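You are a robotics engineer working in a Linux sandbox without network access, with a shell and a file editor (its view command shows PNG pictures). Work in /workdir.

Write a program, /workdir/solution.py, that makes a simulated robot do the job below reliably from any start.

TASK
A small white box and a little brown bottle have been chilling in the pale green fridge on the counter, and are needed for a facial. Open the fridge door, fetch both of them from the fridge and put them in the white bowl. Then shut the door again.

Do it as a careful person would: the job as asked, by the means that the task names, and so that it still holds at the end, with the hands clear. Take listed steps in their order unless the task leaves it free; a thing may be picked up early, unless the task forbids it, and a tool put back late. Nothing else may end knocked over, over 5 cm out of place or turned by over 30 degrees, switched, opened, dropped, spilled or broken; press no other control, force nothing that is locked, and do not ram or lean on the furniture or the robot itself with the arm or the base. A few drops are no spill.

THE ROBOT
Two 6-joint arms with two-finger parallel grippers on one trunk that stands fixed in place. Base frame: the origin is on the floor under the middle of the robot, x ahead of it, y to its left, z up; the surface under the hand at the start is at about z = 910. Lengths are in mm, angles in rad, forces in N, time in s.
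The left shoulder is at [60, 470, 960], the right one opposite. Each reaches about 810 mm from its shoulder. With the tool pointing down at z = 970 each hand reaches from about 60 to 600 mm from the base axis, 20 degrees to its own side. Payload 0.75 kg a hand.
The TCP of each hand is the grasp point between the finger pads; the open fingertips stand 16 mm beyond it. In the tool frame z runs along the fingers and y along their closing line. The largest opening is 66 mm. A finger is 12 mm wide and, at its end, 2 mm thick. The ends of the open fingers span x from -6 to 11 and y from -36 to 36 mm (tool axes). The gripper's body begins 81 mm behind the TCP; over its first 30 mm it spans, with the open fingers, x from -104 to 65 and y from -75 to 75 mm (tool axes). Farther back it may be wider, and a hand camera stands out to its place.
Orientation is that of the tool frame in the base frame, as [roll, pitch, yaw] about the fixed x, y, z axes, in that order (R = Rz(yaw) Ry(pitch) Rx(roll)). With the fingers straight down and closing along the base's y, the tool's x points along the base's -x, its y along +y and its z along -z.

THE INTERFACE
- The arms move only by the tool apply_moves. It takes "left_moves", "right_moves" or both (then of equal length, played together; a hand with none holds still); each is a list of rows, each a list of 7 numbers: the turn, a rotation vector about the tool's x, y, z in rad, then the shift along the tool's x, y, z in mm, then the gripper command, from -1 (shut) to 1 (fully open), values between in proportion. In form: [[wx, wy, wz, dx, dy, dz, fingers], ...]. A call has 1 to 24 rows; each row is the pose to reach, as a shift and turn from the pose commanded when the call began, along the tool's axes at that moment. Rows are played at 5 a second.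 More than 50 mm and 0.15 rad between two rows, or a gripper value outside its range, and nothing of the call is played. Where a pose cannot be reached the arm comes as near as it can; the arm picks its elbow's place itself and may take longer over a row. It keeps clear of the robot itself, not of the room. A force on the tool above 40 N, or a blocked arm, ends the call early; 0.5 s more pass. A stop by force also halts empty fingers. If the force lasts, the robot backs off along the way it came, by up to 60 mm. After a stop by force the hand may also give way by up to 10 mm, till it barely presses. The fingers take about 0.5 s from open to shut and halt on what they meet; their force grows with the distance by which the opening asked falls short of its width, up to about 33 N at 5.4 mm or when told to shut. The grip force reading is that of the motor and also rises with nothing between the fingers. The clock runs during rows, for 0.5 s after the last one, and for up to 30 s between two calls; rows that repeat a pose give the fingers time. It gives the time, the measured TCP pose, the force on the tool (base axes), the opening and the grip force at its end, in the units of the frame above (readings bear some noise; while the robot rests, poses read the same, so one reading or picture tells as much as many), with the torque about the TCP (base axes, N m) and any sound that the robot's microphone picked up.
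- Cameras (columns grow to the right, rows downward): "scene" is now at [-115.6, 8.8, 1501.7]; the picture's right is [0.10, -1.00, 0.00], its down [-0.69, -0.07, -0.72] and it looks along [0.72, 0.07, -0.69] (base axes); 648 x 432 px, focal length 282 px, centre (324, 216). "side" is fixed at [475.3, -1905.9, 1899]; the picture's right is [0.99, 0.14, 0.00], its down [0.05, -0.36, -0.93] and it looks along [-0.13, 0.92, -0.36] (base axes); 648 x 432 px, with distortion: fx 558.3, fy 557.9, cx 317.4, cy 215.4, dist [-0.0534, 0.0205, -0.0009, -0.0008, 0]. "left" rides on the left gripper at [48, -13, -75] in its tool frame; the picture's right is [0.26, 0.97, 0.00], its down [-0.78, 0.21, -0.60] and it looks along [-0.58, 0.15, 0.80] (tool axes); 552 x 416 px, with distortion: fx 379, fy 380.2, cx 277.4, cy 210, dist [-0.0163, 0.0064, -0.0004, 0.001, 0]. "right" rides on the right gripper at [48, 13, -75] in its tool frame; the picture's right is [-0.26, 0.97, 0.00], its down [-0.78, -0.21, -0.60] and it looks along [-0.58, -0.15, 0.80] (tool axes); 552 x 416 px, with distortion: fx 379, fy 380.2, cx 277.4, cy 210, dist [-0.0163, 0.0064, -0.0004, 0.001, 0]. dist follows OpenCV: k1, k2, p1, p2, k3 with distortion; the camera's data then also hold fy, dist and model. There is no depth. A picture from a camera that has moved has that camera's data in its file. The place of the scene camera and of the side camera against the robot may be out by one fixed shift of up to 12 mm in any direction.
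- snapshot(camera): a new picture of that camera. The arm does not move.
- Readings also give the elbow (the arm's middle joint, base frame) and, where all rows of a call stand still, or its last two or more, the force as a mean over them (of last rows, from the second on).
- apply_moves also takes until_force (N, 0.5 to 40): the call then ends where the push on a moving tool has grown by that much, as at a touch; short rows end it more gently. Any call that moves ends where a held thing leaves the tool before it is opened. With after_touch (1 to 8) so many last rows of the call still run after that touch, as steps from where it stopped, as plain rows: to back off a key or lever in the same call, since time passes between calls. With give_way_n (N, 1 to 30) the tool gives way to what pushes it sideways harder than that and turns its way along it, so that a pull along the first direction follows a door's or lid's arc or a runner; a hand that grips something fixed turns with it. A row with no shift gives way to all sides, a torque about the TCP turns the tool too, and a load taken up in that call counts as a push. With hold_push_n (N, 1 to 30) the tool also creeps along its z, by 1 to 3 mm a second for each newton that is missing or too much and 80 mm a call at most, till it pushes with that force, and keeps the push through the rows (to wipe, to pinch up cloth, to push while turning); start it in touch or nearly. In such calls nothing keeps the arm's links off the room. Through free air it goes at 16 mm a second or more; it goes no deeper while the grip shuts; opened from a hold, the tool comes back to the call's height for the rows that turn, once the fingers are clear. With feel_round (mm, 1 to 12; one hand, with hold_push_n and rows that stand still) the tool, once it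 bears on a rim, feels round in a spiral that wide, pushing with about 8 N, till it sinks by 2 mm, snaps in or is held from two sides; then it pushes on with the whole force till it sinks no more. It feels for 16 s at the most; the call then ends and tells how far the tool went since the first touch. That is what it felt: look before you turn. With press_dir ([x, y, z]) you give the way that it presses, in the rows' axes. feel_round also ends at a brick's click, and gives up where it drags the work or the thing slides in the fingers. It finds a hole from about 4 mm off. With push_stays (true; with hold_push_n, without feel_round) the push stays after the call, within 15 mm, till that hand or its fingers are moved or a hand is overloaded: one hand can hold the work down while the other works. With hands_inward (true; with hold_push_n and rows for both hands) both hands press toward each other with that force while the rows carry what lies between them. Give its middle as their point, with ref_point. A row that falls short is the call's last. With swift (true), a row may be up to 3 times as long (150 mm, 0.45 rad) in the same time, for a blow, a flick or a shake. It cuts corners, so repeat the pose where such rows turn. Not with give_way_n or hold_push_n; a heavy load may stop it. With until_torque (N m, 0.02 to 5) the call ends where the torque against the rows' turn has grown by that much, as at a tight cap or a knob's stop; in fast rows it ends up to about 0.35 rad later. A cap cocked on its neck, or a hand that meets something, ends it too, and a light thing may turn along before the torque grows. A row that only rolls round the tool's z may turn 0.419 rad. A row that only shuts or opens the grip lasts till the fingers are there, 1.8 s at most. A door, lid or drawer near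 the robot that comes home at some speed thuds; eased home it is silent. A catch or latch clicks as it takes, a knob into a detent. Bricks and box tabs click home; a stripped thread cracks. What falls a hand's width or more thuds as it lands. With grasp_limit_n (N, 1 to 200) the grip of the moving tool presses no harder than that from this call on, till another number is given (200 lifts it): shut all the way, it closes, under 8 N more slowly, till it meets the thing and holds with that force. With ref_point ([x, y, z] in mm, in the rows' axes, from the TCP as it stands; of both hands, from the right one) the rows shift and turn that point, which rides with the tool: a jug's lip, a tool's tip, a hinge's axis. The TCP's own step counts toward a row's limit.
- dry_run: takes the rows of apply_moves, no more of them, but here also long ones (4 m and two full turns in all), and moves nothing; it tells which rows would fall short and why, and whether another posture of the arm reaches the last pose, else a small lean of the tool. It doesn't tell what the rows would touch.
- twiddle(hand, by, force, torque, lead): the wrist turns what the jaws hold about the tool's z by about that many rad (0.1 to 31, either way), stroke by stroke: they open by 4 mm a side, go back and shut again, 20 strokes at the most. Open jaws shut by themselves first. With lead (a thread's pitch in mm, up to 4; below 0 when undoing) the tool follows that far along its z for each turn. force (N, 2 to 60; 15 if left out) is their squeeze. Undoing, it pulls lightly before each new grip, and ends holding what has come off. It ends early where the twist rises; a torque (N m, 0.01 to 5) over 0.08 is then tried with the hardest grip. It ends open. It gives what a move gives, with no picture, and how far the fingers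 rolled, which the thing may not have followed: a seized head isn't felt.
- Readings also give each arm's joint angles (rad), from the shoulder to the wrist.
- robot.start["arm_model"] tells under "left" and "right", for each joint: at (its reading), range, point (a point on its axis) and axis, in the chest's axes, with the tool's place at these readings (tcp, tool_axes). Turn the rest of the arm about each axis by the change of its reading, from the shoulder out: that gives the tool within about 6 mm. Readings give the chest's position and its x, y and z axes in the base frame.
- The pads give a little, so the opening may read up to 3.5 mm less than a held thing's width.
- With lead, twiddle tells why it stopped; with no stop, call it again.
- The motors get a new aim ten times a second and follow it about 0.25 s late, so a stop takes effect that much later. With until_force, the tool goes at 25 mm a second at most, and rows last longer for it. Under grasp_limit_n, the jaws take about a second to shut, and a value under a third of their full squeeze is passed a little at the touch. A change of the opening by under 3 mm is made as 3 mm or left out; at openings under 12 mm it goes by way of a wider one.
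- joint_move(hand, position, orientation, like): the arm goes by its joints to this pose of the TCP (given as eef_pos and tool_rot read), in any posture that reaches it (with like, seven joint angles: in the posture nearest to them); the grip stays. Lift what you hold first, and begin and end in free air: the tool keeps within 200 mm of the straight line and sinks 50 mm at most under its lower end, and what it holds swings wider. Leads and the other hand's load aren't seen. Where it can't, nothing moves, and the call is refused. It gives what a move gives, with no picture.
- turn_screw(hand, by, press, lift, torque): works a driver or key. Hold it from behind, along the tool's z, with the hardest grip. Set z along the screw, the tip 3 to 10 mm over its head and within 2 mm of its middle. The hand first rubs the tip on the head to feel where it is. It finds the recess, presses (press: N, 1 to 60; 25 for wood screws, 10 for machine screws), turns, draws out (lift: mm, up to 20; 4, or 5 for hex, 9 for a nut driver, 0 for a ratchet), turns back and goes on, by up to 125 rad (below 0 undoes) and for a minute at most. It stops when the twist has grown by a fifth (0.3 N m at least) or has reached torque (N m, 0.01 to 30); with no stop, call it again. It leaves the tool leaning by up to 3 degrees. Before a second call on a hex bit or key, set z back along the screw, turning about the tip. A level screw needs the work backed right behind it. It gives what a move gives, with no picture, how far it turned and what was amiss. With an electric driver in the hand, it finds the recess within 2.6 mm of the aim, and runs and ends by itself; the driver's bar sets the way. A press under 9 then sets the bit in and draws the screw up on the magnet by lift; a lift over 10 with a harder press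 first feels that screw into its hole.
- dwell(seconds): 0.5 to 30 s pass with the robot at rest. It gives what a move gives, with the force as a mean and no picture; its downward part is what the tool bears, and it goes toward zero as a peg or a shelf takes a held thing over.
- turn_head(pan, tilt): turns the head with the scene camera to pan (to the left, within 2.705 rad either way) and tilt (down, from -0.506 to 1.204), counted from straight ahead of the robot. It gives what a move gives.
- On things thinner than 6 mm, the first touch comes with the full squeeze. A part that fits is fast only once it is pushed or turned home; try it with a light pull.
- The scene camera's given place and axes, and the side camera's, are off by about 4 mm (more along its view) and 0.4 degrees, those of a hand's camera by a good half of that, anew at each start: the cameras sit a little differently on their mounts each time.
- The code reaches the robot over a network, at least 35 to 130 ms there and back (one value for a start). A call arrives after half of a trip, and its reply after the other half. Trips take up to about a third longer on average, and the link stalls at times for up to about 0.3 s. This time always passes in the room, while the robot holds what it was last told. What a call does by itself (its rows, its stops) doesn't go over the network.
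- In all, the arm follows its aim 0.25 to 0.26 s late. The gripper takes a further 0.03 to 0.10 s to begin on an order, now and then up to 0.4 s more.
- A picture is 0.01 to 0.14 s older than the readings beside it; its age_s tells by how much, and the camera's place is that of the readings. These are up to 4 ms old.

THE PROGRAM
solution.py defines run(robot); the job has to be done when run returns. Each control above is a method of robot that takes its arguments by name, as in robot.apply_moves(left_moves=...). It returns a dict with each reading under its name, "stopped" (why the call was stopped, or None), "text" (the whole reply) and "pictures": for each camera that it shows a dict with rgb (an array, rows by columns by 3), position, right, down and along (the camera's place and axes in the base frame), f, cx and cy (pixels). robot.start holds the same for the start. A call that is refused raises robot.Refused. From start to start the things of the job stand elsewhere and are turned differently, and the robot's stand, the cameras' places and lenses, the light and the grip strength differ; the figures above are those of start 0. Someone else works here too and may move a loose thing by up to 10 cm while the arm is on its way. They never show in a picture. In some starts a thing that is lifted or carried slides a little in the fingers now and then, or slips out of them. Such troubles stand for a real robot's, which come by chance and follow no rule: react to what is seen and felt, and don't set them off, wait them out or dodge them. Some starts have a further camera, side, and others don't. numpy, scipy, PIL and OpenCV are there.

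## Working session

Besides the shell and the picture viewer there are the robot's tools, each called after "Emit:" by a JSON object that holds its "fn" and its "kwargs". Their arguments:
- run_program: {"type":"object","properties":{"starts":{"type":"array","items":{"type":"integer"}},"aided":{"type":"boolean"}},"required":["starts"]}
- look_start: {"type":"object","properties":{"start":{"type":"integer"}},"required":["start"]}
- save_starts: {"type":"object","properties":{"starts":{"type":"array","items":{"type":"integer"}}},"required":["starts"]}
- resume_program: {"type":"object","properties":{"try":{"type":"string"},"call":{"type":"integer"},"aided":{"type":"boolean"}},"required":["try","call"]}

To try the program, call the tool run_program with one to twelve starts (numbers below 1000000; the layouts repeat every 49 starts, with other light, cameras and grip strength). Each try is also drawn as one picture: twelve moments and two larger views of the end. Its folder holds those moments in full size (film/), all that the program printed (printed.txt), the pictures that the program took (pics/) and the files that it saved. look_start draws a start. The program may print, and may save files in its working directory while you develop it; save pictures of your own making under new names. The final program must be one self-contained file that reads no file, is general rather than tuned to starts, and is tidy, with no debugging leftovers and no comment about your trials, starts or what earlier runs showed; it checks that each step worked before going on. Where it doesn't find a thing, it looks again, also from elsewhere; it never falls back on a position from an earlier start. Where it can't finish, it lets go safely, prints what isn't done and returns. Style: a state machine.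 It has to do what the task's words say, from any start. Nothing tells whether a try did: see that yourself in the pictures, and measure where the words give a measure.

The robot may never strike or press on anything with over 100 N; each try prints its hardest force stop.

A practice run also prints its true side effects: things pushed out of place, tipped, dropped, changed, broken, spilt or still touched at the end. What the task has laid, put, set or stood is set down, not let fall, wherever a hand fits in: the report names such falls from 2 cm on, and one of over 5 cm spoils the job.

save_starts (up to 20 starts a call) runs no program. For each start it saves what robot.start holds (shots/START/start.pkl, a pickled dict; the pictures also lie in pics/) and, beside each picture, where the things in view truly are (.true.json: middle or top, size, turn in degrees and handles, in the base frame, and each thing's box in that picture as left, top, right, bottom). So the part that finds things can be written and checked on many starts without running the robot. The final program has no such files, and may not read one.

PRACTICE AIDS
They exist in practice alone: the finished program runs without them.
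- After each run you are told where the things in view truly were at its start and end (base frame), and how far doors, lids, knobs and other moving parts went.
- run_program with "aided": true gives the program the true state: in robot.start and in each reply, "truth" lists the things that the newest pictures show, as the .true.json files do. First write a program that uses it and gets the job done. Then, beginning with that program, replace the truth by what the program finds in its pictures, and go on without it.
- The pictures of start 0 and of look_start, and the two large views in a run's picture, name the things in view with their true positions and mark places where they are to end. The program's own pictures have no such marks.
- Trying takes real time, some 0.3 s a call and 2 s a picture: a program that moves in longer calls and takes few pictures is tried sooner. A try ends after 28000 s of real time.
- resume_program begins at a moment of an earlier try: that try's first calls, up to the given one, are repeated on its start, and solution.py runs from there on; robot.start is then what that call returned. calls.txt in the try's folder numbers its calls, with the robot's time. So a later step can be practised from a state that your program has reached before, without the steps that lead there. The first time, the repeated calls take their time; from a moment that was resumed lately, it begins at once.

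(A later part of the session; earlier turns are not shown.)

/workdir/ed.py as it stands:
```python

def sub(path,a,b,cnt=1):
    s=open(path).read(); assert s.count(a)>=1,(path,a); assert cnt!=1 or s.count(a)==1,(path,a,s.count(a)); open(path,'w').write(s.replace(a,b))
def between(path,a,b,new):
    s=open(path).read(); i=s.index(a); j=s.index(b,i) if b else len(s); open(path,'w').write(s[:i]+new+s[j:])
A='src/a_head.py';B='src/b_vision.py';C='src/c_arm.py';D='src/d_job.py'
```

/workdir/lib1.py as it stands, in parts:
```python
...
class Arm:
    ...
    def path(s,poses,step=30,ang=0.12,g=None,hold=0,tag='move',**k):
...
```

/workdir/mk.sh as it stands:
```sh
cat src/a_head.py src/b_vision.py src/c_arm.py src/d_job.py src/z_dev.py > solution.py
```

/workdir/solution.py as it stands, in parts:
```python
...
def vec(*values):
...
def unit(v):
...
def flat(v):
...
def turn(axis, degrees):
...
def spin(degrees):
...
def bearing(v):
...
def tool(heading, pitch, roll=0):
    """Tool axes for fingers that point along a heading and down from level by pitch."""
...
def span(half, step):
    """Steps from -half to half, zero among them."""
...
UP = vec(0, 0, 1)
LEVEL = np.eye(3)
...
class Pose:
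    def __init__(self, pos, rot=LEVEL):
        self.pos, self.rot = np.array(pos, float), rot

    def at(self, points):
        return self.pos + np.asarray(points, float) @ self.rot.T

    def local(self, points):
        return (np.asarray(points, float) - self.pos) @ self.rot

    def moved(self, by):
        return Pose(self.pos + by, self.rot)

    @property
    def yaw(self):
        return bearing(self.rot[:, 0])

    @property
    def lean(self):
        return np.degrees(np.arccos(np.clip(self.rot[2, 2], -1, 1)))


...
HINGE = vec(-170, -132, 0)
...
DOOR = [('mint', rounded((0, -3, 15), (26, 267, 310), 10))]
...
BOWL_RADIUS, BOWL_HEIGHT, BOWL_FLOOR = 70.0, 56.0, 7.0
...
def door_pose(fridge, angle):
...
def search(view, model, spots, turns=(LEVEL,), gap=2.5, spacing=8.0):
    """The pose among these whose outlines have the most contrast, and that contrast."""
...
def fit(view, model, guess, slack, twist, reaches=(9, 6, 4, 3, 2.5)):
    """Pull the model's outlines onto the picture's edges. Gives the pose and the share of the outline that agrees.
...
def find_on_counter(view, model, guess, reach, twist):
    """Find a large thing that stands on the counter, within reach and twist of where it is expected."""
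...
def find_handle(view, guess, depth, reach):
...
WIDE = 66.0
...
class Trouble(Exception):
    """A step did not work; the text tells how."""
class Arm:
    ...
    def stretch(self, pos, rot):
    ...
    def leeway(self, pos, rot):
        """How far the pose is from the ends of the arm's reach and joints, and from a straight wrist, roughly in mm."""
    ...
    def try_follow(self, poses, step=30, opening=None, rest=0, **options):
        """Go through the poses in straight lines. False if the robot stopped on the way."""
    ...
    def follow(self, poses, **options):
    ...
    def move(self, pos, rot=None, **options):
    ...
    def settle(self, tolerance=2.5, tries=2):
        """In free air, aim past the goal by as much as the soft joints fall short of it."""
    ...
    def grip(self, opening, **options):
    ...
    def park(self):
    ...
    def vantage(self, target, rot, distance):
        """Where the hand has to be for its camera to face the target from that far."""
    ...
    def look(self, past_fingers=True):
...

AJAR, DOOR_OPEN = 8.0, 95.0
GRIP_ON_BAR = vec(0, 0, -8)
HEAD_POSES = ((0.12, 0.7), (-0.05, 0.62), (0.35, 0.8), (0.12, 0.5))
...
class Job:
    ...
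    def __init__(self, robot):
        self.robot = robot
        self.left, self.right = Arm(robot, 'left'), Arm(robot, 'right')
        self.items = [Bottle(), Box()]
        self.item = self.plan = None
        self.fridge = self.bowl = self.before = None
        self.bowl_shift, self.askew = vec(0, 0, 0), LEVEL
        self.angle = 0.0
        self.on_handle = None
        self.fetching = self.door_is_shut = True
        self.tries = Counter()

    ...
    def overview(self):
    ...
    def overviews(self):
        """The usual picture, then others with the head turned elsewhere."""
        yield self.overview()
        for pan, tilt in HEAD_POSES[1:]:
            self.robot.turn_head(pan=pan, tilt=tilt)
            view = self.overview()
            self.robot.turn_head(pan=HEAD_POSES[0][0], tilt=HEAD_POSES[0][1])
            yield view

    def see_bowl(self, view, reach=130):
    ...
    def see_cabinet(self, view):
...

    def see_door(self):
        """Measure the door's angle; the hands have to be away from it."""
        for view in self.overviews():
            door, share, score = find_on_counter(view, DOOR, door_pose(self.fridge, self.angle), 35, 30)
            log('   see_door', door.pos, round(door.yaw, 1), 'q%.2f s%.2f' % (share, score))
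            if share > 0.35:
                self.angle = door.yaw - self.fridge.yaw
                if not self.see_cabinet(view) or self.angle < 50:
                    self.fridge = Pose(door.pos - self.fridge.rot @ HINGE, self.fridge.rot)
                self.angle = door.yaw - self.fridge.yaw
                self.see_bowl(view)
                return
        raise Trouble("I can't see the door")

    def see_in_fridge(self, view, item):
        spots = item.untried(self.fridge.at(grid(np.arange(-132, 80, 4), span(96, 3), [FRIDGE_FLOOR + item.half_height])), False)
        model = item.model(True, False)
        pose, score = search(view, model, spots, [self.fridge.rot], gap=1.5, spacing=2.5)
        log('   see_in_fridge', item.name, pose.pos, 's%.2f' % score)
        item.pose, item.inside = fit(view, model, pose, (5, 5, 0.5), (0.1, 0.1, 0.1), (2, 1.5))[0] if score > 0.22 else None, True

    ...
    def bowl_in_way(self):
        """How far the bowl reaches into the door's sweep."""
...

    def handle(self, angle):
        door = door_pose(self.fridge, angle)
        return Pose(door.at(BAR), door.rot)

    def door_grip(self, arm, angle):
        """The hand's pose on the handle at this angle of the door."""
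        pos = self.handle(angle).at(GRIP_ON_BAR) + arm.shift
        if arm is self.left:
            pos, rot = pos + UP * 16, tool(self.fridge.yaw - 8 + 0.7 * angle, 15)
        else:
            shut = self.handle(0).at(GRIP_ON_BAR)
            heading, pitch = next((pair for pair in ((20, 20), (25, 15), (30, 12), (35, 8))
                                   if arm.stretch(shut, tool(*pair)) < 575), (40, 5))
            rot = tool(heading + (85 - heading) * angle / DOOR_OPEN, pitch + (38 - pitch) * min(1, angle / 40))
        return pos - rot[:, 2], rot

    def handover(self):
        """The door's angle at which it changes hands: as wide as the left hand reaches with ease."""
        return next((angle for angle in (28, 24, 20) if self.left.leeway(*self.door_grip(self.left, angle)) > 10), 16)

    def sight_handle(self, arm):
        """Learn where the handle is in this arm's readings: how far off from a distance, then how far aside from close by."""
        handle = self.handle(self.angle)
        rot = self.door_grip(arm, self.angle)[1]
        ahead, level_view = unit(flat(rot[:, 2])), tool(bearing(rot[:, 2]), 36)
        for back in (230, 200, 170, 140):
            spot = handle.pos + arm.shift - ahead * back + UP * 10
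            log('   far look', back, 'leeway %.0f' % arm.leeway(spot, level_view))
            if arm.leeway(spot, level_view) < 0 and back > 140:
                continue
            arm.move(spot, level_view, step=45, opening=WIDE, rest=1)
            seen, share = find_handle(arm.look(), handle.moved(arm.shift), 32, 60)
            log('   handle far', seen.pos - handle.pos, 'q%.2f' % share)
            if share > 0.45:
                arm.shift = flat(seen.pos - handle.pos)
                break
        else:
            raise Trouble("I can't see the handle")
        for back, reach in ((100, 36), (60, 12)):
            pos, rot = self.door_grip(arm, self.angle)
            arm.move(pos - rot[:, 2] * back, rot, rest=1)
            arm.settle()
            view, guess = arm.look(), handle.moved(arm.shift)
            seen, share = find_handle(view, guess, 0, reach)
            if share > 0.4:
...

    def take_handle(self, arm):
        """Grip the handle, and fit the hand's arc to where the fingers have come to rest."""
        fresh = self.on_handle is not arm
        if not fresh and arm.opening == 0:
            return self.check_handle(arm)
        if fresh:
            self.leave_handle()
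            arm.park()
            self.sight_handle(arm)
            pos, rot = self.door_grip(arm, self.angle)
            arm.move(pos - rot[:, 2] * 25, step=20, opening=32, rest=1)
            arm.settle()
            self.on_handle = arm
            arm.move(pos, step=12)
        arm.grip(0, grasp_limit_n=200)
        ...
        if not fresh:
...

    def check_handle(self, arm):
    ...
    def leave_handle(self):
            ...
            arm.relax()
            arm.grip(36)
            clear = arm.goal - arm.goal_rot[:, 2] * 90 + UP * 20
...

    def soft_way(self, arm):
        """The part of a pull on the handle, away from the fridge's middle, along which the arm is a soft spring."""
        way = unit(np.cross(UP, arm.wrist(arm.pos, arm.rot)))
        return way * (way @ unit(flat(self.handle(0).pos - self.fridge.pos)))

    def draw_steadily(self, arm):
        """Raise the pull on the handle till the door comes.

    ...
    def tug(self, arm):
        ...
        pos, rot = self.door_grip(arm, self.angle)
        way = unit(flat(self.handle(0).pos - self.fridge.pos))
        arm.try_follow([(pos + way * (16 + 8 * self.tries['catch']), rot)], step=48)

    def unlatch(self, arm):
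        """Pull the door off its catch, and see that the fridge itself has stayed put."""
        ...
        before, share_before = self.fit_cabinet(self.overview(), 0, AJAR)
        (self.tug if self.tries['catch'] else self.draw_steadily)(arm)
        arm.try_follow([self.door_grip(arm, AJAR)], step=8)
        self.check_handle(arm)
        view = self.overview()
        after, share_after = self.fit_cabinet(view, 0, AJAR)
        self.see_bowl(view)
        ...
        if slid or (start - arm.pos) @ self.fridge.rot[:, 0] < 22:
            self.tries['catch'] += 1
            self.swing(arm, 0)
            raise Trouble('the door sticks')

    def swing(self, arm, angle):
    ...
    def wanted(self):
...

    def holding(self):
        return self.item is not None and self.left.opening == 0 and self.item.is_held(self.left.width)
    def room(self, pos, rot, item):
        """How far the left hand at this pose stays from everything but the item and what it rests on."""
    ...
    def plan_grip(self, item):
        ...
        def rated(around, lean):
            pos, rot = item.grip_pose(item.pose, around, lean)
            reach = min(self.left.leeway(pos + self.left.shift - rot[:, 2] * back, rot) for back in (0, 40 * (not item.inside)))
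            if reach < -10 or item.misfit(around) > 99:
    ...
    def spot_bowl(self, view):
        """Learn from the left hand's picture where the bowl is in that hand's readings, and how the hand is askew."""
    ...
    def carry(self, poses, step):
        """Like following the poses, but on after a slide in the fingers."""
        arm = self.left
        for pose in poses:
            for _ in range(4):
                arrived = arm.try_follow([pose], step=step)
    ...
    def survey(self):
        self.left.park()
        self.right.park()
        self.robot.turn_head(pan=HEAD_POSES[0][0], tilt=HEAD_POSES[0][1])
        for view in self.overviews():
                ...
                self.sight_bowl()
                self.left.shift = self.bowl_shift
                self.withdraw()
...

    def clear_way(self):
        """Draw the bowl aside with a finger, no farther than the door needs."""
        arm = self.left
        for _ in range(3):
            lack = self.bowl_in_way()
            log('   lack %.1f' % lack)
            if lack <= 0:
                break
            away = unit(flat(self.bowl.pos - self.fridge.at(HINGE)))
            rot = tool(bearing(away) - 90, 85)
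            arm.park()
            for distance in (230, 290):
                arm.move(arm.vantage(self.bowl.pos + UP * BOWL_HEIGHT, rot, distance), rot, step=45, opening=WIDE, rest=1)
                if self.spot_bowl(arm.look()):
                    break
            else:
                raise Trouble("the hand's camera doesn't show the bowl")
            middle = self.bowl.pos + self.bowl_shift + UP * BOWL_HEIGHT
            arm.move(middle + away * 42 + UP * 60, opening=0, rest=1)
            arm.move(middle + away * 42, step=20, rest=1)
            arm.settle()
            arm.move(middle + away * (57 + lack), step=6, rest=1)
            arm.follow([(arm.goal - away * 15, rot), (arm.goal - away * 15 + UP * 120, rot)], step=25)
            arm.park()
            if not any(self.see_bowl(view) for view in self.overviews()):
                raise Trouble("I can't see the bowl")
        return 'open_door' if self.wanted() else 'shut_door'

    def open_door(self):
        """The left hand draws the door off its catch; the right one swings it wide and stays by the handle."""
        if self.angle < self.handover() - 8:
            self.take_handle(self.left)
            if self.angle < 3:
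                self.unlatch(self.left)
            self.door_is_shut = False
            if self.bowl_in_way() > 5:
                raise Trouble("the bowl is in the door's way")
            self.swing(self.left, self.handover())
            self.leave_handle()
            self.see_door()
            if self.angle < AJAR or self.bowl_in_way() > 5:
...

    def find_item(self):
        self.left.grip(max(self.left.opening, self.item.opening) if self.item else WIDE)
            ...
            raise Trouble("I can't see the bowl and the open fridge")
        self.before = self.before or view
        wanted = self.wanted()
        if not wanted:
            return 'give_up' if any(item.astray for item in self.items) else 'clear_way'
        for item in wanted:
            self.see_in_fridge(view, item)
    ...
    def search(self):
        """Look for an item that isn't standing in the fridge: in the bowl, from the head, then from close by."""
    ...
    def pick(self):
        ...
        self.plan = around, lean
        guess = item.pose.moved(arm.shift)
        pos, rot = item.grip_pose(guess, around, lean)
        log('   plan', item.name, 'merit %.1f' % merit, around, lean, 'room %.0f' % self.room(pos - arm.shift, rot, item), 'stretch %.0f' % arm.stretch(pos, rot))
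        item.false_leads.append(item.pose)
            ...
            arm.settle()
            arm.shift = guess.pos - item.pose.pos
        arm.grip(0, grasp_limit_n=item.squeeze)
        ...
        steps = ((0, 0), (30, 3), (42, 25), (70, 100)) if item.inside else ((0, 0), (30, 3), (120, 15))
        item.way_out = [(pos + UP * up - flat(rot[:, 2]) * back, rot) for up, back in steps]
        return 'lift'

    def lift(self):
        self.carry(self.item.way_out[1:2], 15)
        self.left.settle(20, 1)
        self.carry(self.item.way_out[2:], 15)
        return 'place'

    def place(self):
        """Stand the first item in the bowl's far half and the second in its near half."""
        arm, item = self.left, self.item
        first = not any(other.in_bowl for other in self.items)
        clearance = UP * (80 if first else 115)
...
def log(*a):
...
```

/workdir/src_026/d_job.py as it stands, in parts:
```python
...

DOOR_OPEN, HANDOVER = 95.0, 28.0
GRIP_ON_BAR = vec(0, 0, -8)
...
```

```bash
cd /workdir && cat > /tmp/e.py <<'E'
import sys; sys.path.insert(0,'/workdir')
from ed import *
between(D,"    def see_door(self):","    def see_in_fridge(",'''    def see_door(self):
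        """Measure the door's angle; the hands have to be away from it. The hinge is taken to have stayed, unless it plainly hasn't."""
        for view in self.overviews():
            guess = door_pose(self.fridge, self.angle)
            rough, _ = search(view, DOOR, guess.pos[None], [spin(a) @ guess.rot for a in span(45, 1)], spacing=4)
            door, share = fit(view, DOOR, rough, (1.5, 1.5, 0.7), (0.2, 0.2, 3), (5, 4, 3, 2.5))
            moved, moved_share, _ = find_on_counter(view, DOOR, guess, 35, 30)
            log('   see_door', door.pos, round(door.yaw, 1), 'q%.2f' % share, 'free', moved.pos, round(moved.yaw, 1), 'q%.2f' % moved_share)
            if moved_share > max(share + 0.12, 0.35):
                door, share, self.angle = moved, moved_share, moved.yaw - self.fridge.yaw
                self.see_cabinet(view)
                self.fridge = Pose(door.pos - self.fridge.rot @ HINGE, self.fridge.rot)
            if share > 0.35:
                self.angle = door.yaw - self.fridge.yaw
                self.see_bowl(view)
                return
        raise Trouble("I can't see the door")

''')
between(D,"    def door_grip(self, arm, angle):","    def take_handle(",'''    def door_grip(self, arm, angle):
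        """The hand's pose on the handle at this angle of the door.

        To pull, the left hand comes from the side and has a finger behind the bar, which would slip out of a straight pinch.
        To push, it comes from the front and higher up, clear of the filled bowl.
        """
        if arm is self.right:
            heading, pitch = next((pair for pair in ((20, 20), (25, 15), (30, 12), (35, 8))
                                   if arm.stretch(self.handle(0).pos, tool(*pair)) < 577), (40, 5))
            rot, up, depth = tool(heading + (85 - heading) * angle / DOOR_OPEN, pitch + (38 - pitch) * min(1, angle / 40)), -5, -1
        elif self.pulling:
            rot, up, depth = tool(self.fridge.yaw - 63 + angle, 15), 0, 4
        else:
            rot, up, depth = tool(self.fridge.yaw - 8 + 0.7 * angle, 15), 10, -1
        return self.handle(angle).pos + arm.shift + UP * up + rot[:, 2] * depth, rot

    def sight_handle(self, arm):
        """Learn where the handle is in this arm's readings: how far off from a distance, then how far aside and up from close by."""
        handle = self.handle(self.angle)
        rot = self.door_grip(arm, self.angle)[1]
        ahead, level_view = unit(flat(rot[:, 2])), tool(bearing(rot[:, 2]), 36)
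        for back in (230, 200, 170, 140):
            spot = handle.pos + flat(arm.shift) - ahead * back + UP * 10
            log('   far look', back, 'leeway %.0f' % arm.leeway(spot, level_view))
            if arm.leeway(spot, level_view) < 0 and back > 140:
                continue
            arm.move(spot, level_view, step=45, opening=WIDE, rest=1)
            seen, share = find_handle(arm.look(), handle.moved(flat(arm.shift)), 32, 60)
            log('   handle far', seen.pos - handle.pos, 'q%.2f' % share)
            if share > 0.45:
                arm.shift = flat(seen.pos - handle.pos)
                break
        else:
            raise Trouble("I can't see the handle")
        for back, reach in ((100, 36), (60, 12)):
            pos, rot = self.door_grip(arm, self.angle)
            arm.move(pos - rot[:, 2] * back, rot, rest=1)
            arm.settle()
            view, guess = arm.look(), handle.moved(arm.shift)
            seen, share = find_handle(view, guess, 0, reach)
            if share > 0.4:
                aside = np.cross(UP, unit(flat(seen.pos - view.pos)))
                arm.shift = flat(arm.shift) + aside * (aside @ (seen.pos - guess.pos)) + UP * np.clip(0.8 * (seen.pos - handle.pos)[2], -15, 15)
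            log('   handle near', seen.pos - handle.pos, 'q%.2f' % share, 'shift', arm.shift)

''')
sub(D,"step=20, opening=32, rest=1)","step=20, opening=30, rest=1)")
sub(D,"arm.grip(36)","arm.grip(32)")
between(D,"    def soft_way(self, arm):","    def draw_steadily(",'''    def soft_way(self, arm):
        """The part of a pull on the shut door that lies across the arm, where the arm is a soft spring."""
        across = unit(np.cross(UP, arm.pos - arm.shoulder))
        return across * (across @ self.outward)

''')
sub(D,'''    def handle(self, angle):''','''    @property
    def outward(self):
        """The way to pull the shut door: a little toward the handle's side, so that the fridge doesn't turn."""
        return spin(-12) @ -self.fridge.rot[:, 0]

    def handle(self, angle):''')
between(D,"        way = unit(flat(self.handle(0).pos - self.fridge.pos))\n","    def unlatch(",'''        arm.try_follow([(pos + self.outward * (32 + 4 * self.tries['catch']), rot)], step=48)

''')
between(D,"        (self.tug if self.tries['catch'] else","        view = self.overview()\n        after",'''        (self.tug if self.tries['catch'] else self.draw_steadily)(arm)
        self.tries['catch'] += 1
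        arm.try_follow([self.door_grip(arm, AJAR)], step=8)
        self.check_handle(arm)
''')
sub(D,'''< 22:
            self.tries['catch'] += 1
            self.swing(arm, 0)''','''< 15:
            self.swing(arm, 0)''')
between(D,"    def clear_way(self):","    def find_item(self):",'''    def clear_way(self):
        """Shift the bowl with the shut fingers, no farther than the door needs: from within while it is empty, else from outside."""
        arm = self.left
        for _ in range(3):
            log('   lack %.1f' % self.bowl_in_way())
            if self.bowl_in_way() <= (1 if self.door_is_shut else 8):
                break
            away = unit(flat(self.bowl.pos - self.fridge.at(HINGE)))
            rot = tool(bearing(away) - 90, 85)
            arm.park()
            for distance in (230, 290):
                arm.move(arm.vantage(self.bowl.pos + UP * BOWL_HEIGHT, rot, distance), rot, step=45, opening=WIDE, rest=1)
                if self.spot_bowl(arm.look()):
                    break
            else:
                raise Trouble("the hand's camera doesn't show the bowl")
            start = self.bowl.pos + self.bowl_shift + UP * BOWL_HEIGHT + away * (-92 if self.filled() else 42)
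            arm.move(start + UP * 100, opening=0, rest=1)
            arm.move(start, step=20, rest=1)
            arm.settle()
            for _ in range(3):
                arm.move(arm.goal + away * (self.bowl_in_way() + 2), step=6, rest=1)
                if not self.see_bowl(self.overview()) or self.bowl_in_way() <= 1:
                    break
            arm.follow([(arm.goal - away * 15, rot), (arm.goal - away * 15 + UP * 120, rot)], step=25)
            arm.park()
            if not any(self.see_bowl(view) for view in self.overviews()):
                raise Trouble("I can't see the bowl")
        return 'open_door' if self.wanted() else 'shut_door'

    def open_door(self):
        """The left hand draws the door off its catch; the right one swings it wide and stays by the handle."""
        self.pulling = True
        if self.angle < 6:
            self.angle = 0.0
            self.take_handle(self.left)
            self.unlatch(self.left)
        self.door_is_shut = False
        if self.bowl_in_way() > 8:
            raise Trouble("the bowl is in the door's way")
        if self.angle < HANDOVER - 10:
            self.take_handle(self.left)
            self.swing(self.left, HANDOVER)
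            self.leave_handle()
            self.see_door()
            return 'clear_way' if self.angle > HANDOVER - 10 else self.fail('the door has not come along')
        if self.angle < DOOR_OPEN - 12:
            self.take_handle(self.right)
            self.swing(self.right, DOOR_OPEN)
            self.right.grip(26)
        return 'find_item'

''')
sub(D,'''            return 'clear_way' if self.angle > HANDOVER - 10 else self.fail('the door has not come along')
''','''            if self.angle < HANDOVER - 10:
                raise Trouble('the door has not come along')
            return 'clear_way'
''')
sub(D,"AJAR, DOOR_OPEN = 8.0, 95.0\nGRIP_ON_BAR = vec(0, 0, -8)","AJAR, HANDOVER, DOOR_OPEN = 8.0, 28.0, 95.0")
sub(D,"        self.left.park()\n        arm = self.right\n        if arm.stretch(self.handle(0).at(GRIP_ON_BAR), tool(20, 20)) > 560:","        self.left.park()\n        arm, self.pulling = self.right, False\n        if arm.stretch(self.handle(0).pos, tool(20, 20)) > 562:")
sub(D,"self.handover()","HANDOVER",2)
sub(D,"self.fetching = self.door_is_shut = True","self.fetching = self.pulling = self.door_is_shut = True")
sub(D,"self.bowl_shift, self.askew = vec(0, 0, 0), LEVEL","self.bowl_shift, self.item_shift, self.askew = vec(0, 0, 0), vec(0, 0, 0), LEVEL")
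sub(D,"self.left.shift = self.bowl_shift","self.left.shift = self.item_shift = self.bowl_shift")
sub(D,"pos + self.left.shift - rot","pos + self.item_shift - rot")
sub(D,"guess = item.pose.moved(arm.shift)","guess = item.pose.moved(self.item_shift)")
sub(D,"self.room(pos - arm.shift, rot, item)","self.room(pos - self.item_shift, rot, item)")
sub(D,"arm.shift = guess.pos - item.pose.pos","self.item_shift = guess.pos - item.pose.pos")
sub(D,'''    def holding(self):''','''    def filled(self):
        return any(item.in_bowl for item in self.items)

    def holding(self):''')
sub(D,"first = not any(other.in_bowl for other in self.items)","first = not self.filled()")
sub(D,'''        """Like following the poses, but on after a slide in the fingers."""
        arm = self.left
        for pose in poses:
            for _ in range(4):''','''        """Like following the poses, but on after a slide in the fingers, or a stop by the friction that a stretched arm reads as force."""
        arm = self.left
        for pose in poses:
            for _ in range(12 if arm.stretch(arm.pos, arm.rot) > 570 else 3):''')
between(D,"        item.way_out = [(pos + UP","    def place(self):",'''        item.way_out = [(pos + UP * up - flat(rot[:, 2]) * back, rot) for up, back in steps]
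        self.lifted = False
        return 'lift'

    def lift(self):
        if not self.lifted:
            self.carry(self.item.way_out[1:2], 15)
            self.left.settle(20, 1)
            self.lifted = True
        self.carry(self.item.way_out[2:], 15)
        return 'place'

''')
sub(D,"        self.on_handle = None\n        self.fetching","        self.on_handle, self.lifted = None, False\n        self.fetching")
sub(D,"        self.before = self.before or view\n","        self.before = self.before or view\n        if self.bowl_in_way() > 8 and not self.filled() and self.tries['bowl'] < 2:\n            self.tries['bowl'] += 1\n            return 'clear_way'\n")
E
python3 /tmp/e.py && sh mk.sh && python3 -c "import solution" && grep -n "GRIP_ON_BAR\|handover" solution.py
```

```text
(no output)
```

```bash
cd /workdir && ls && wc -l src/*.py && cat src/a_head.py
```

```text
cam.py
e1.py
e2.py
e3.py
e4.py
ed.py
kin.py
lg.py
lib0.py
lib1.py
m.png
m2.png
mk.sh
mont.py
pics
pk.py
rep.py
runs
sh.py
shots
solution.py
src
src_014
src_015
src_019
src_023
src_026
start0
summ.py
t1.py
t10.py
t11.py
t12.py
t13.py
t14.py
t15.py
t16.py
t17.py
t18.py
t19.py
t2.py
t20.py
t21.py
t22.py
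t23.py
t24.py
t25.py
t26.py
t27.py
t28.py
t29.py
t3.py
t30.py
t31.py
t4.py
t5.py
t6.py
t7.py
t8.py
t9.py
tv.py
vis.py
x1.py
x2.py
x3.py
x4.py
x5.py
x6.py
   74 src/a_head.py
  257 src/b_vision.py
  170 src/c_arm.py
  797 src/d_job.py
   44 src/z_dev.py
 1342 total
"""Fetch the bottle and the box from the little fridge, stand them in the bowl, shut the door.

The head camera finds things roughly; each hand then finds them again with its own camera,
because a hand truly lies some way from where its motors say it is. Lengths are in mm and
angles in degrees.
"""
import copy
from collections import Counter

import cv2
import numpy as np
from scipy.ndimage import gaussian_filter1d
from scipy.spatial.transform import Rotation


# ---------------------------------------------------------------- geometry

def vec(*values):
    return np.array(values, float)


def unit(v):
    return v / np.linalg.norm(v)


def flat(v):
    return vec(v[0], v[1], 0)


def turn(axis, degrees):
    return Rotation.from_rotvec(np.asarray(axis, float) * np.radians(degrees)).as_matrix()


def spin(degrees):
    return turn(UP, degrees)


def bearing(v):
    return np.degrees(np.arctan2(v[1], v[0]))


def tool(heading, pitch, roll=0):
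    """Tool axes for fingers that point along a heading and down from level by pitch."""
    return spin(heading) @ turn((0, 1, 0), 90 + pitch) @ spin(roll)


def span(half, step):
    """Steps from -half to half, zero among them."""
    return step * np.arange(-(half // step), half // step + 1)


def grid(*axes):
    return np.stack(np.meshgrid(*axes, indexing='ij'), -1).reshape(-1, len(axes)).astype(float)


def cuboid(low, high):
    return grid(*zip(low, high))


def rounded(low, high, radius):
    ways = np.array([unit(w) for w in grid(*[(-1, 0, 1)] * 3) if w.any()])
    corners = cuboid(np.add(low, radius), np.subtract(high, radius))
    return (corners[:, None] + radius * ways).reshape(-1, 3)


def lathe(profile, sides=24):
    a = np.linspace(0, 2 * np.pi, sides, endpoint=False)
    return np.concatenate([np.c_[r * np.cos(a), r * np.sin(a), np.full(sides, z)] for r, z in profile])


UP = vec(0, 0, 1)
LEVEL = np.eye(3)
COUNTER = 910.0
```

```bash
cd /workdir && cat src/c_arm.py
```

```text
# ---------------------------------------------------------------- arms

UPPER_ARM, FOREARM, HAND = np.hypot(60, 300), 300.0, 200.0
CRANK = np.arctan2(60, 300)
FULL_STRETCH = 604.0
WIDE = 66.0
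SAG = vec(0, 0, 4)
CAMERA, SIGHT = vec(48, -13, -75), vec(-0.58, 0.15, 0.8)


class Trouble(Exception):
    """A step did not work; the text tells how."""


class Arm:
    """One arm. Its poses are in its own readings: the head camera's frame plus `shift`.

    `goal` is where the hand should be, and `aim`, which is the goal plus `lead`, is what the motors are told.
    """

    def __init__(self, robot, side):
        self.robot, self.side = robot, side
        self.sign = 1 if side == 'left' else -1
        self.shoulder = vec(60, 470 * self.sign, 960)
        self.home = vec(260, 450 * self.sign, 1200), tool(0, 75)
        self.lead, self.shift, self.opening = SAG, vec(0, 0, 0), WIDE
        self.heard_click = False
        self.read(robot.start)
        self.stay()

    def read(self, reply):
        self.pos = np.array(reply[self.side + '_eef_pos'], float)
        self.rot = Rotation.from_euler('xyz', reply[self.side + '_tool_rot']).as_matrix()
        self.force = np.array(reply[self.side + '_contact_force'], float)
        self.elbow = np.array(reply[self.side + '_elbow'], float)
        self.angles = np.array(reply[self.side + '_joint angles'], float)
        self.width = reply[self.side + '_grip_width']
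        self.stopped = reply.get('stopped')
        self.heard_click |= any('heard' in line and 'click' in line for line in reply.get('text', '').splitlines())

    def stay(self):
        """After a stop the robot aims at where the hand is."""
        self.aim, self.goal, self.goal_rot = self.pos.copy(), self.pos - self.lead, self.rot.copy()

    def links(self):
        """Convex lumps that the arm stays within."""
        ends = ((self.shoulder, 100), (self.elbow, 80), (self.pos - self.rot[:, 2] * HAND, 70),
                (self.pos - self.rot[:, 2] * 90, 130), (self.pos, 60))
        balls = [rounded(middle - radius, middle + radius, radius) for middle, radius in ends]
        return [np.r_[a, b] for a, b in zip(balls, balls[1:])]

    def wrist(self, pos, rot):
        return pos - rot[:, 2] * HAND - self.shoulder

    def stretch(self, pos, rot):
        return np.linalg.norm(self.wrist(pos, rot))

    def joints(self, pos, rot):
        """Joint angles (rad) with the elbow up and the wrist bent the usual way."""
        w = self.wrist(pos, rot)
        bend = np.arccos(np.clip((w @ w - UPPER_ARM ** 2 - FOREARM ** 2) / (2 * UPPER_ARM * FOREARM), -1, 1))
        lean = np.arctan2(np.hypot(w[0], w[1]), w[2]) - np.arctan2(FOREARM * np.sin(bend), UPPER_ARM + FOREARM * np.cos(bend))
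        m = (spin(bearing(w)) @ turn((0, 1, 0), np.degrees(lean + bend))).T @ rot
        s = -self.sign
        return vec(s * np.radians(bearing(w)), lean - CRANK, 0, bend + CRANK, s * np.arctan2(m[1, 2], m[0, 2]),
                   np.arccos(np.clip(m[2, 2], -1, 1)), s * np.arctan2(m[2, 1], -m[2, 0]))

    def pose_at(self, q):
        """The inverse of `joints`."""
        s = -self.sign
        upper, lower = (Rotation.from_euler('ZY', (s * q[0], lean)) for lean in (q[1] + CRANK, q[1] + q[3]))
        rot = (lower * Rotation.from_euler('ZYZ', (s * q[4], q[5], s * q[6]))).as_matrix()
        return self.shoulder + upper.apply(UP * UPPER_ARM) + lower.apply(UP * FOREARM) + rot[:, 2] * HAND, rot

    def leeway(self, pos, rot):
        """How far the pose is from the ends of the arm's reach and joints, and from a straight wrist, roughly in mm."""
        q = self.joints(pos, rot)
        return min(0.6 * (600 - self.stretch(pos, rot)), 60 * (q[5] - 0.3), 60 * (2.15 - q[5]), 120 * (3.02 - abs(q[6])))

    def within_reach(self, pos, rot):
        w = self.wrist(pos, rot)
        return pos - unit(w) * max(0, np.linalg.norm(w) - FULL_STRETCH)

    def swivelled(self, pos, rot, degrees):
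        """The pose after a turn of the whole arm about its shoulder."""
        return self.shoulder + spin(degrees) @ (pos - self.shoulder), spin(degrees) @ rot

    def try_follow(self, poses, step=30, opening=None, rest=0, **options):
        """Go through the poses in straight lines. False if the robot stopped on the way."""
        if opening is not None:
            self.opening = min(opening, WIDE)
        path, pos0, rot0 = [], self.aim, self.goal_rot
        for pos, rot in poses:
            pos = self.within_reach(pos + self.lead, rot)
            swing = Rotation.from_matrix(rot0.T @ rot).as_rotvec()
            n = int(max(np.linalg.norm(pos - pos0) / step, np.linalg.norm(swing) / 0.12)) + 1
            path += [(pos0 + (pos - pos0) * f, rot0 @ Rotation.from_rotvec(swing * f).as_matrix())
                     for f in np.arange(1, n + 1) / n]
            pos0, rot0 = pos, rot
        path += path[-1:] * rest
        self.goal = np.array(poses[-1][0], float)
        while path:
            part, path = path[:24], path[24:]
            axes = self.goal_rot.T
            rows = [[*Rotation.from_matrix(axes @ rot).as_rotvec().tolist(), *(axes @ (pos - self.aim)).tolist(),
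                     float(self.opening / WIDE * 2 - 1)] for pos, rot in part]
            self.read(self.robot.apply_moves(**{self.side + '_moves': rows}, **options))
            if self.stopped:
                self.stay()
                return False
            self.aim, self.goal_rot = part[-1]
        return True

    def follow(self, poses, **options):
        if not self.try_follow(poses, **options):
            raise Trouble(f'the {self.side} arm was stopped: {self.stopped}')

    def move(self, pos, rot=None, **options):
        self.follow([(pos, self.goal_rot if rot is None else rot)], **options)

    def settle(self, tolerance=2.5, tries=2):
        """In free air, aim past the goal by as much as the soft joints fall short of it."""
        for _ in range(tries):
            miss = self.within_reach(self.goal, self.goal_rot) - self.pos
            if np.linalg.norm(miss) < tolerance:
                break
            self.lead = np.clip(self.lead + 0.8 * miss, (-9, -9, -8), (9, 9, 18))
            self.try_follow([(self.goal, self.goal_rot)], rest=1)

    def relax(self):
        """Stop pushing sideways."""
        self.lead = UP * self.lead[2]
        self.try_follow([(flat(self.pos) + UP * self.goal[2], self.goal_rot)], step=12, rest=1)

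    def grip(self, opening, **options):
        self.try_follow([(self.goal, self.goal_rot)], opening=opening, rest=1, **options)

    def travel(self, pos, rot, **options):
        """Go to a pose through free air; by the joints where the wrist has far to turn."""
        self.lead = SAG
        if np.abs(self.joints(pos, rot) - self.angles)[4:].max() < 1.2:
            self.move(pos, rot, step=45, **options)
        if np.linalg.norm(self.pos - pos) > 35 or np.trace(self.rot.T @ rot) < 2.9:
            try:
                self.joint_move(pos, rot)
            except self.robot.Refused:
                self.follow([self.pose_at(q) for q in np.linspace(self.joints(self.pos, self.rot), self.joints(pos, rot), 12)], step=45)

    def joint_move(self, pos, rot):
        self.read(self.robot.joint_move(hand=self.side, position=(pos + self.lead).tolist(), like=self.joints(pos, rot).tolist(),
                                        orientation=Rotation.from_matrix(rot).as_euler('xyz').tolist()))
        if self.stopped:
            self.stay()
            raise Trouble(f'the {self.side} arm was stopped: {self.stopped}')
        self.aim, self.goal, self.goal_rot = pos + self.lead, pos.copy(), rot

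    def park(self):
        self.travel(*self.home, opening=WIDE)

    def vantage(self, target, rot, distance):
        """Where the hand has to be for its camera to face the target from that far."""
        return target - rot @ ((CAMERA + SIGHT * distance) * (1, self.sign, 1))

    def look(self, past_fingers=True):
        view = View(self.robot.snapshot(camera=self.side)['pictures'][self.side])
        if past_fingers:
            view.hide_fingers(self.pos, self.rot, self.width)
        return view
```

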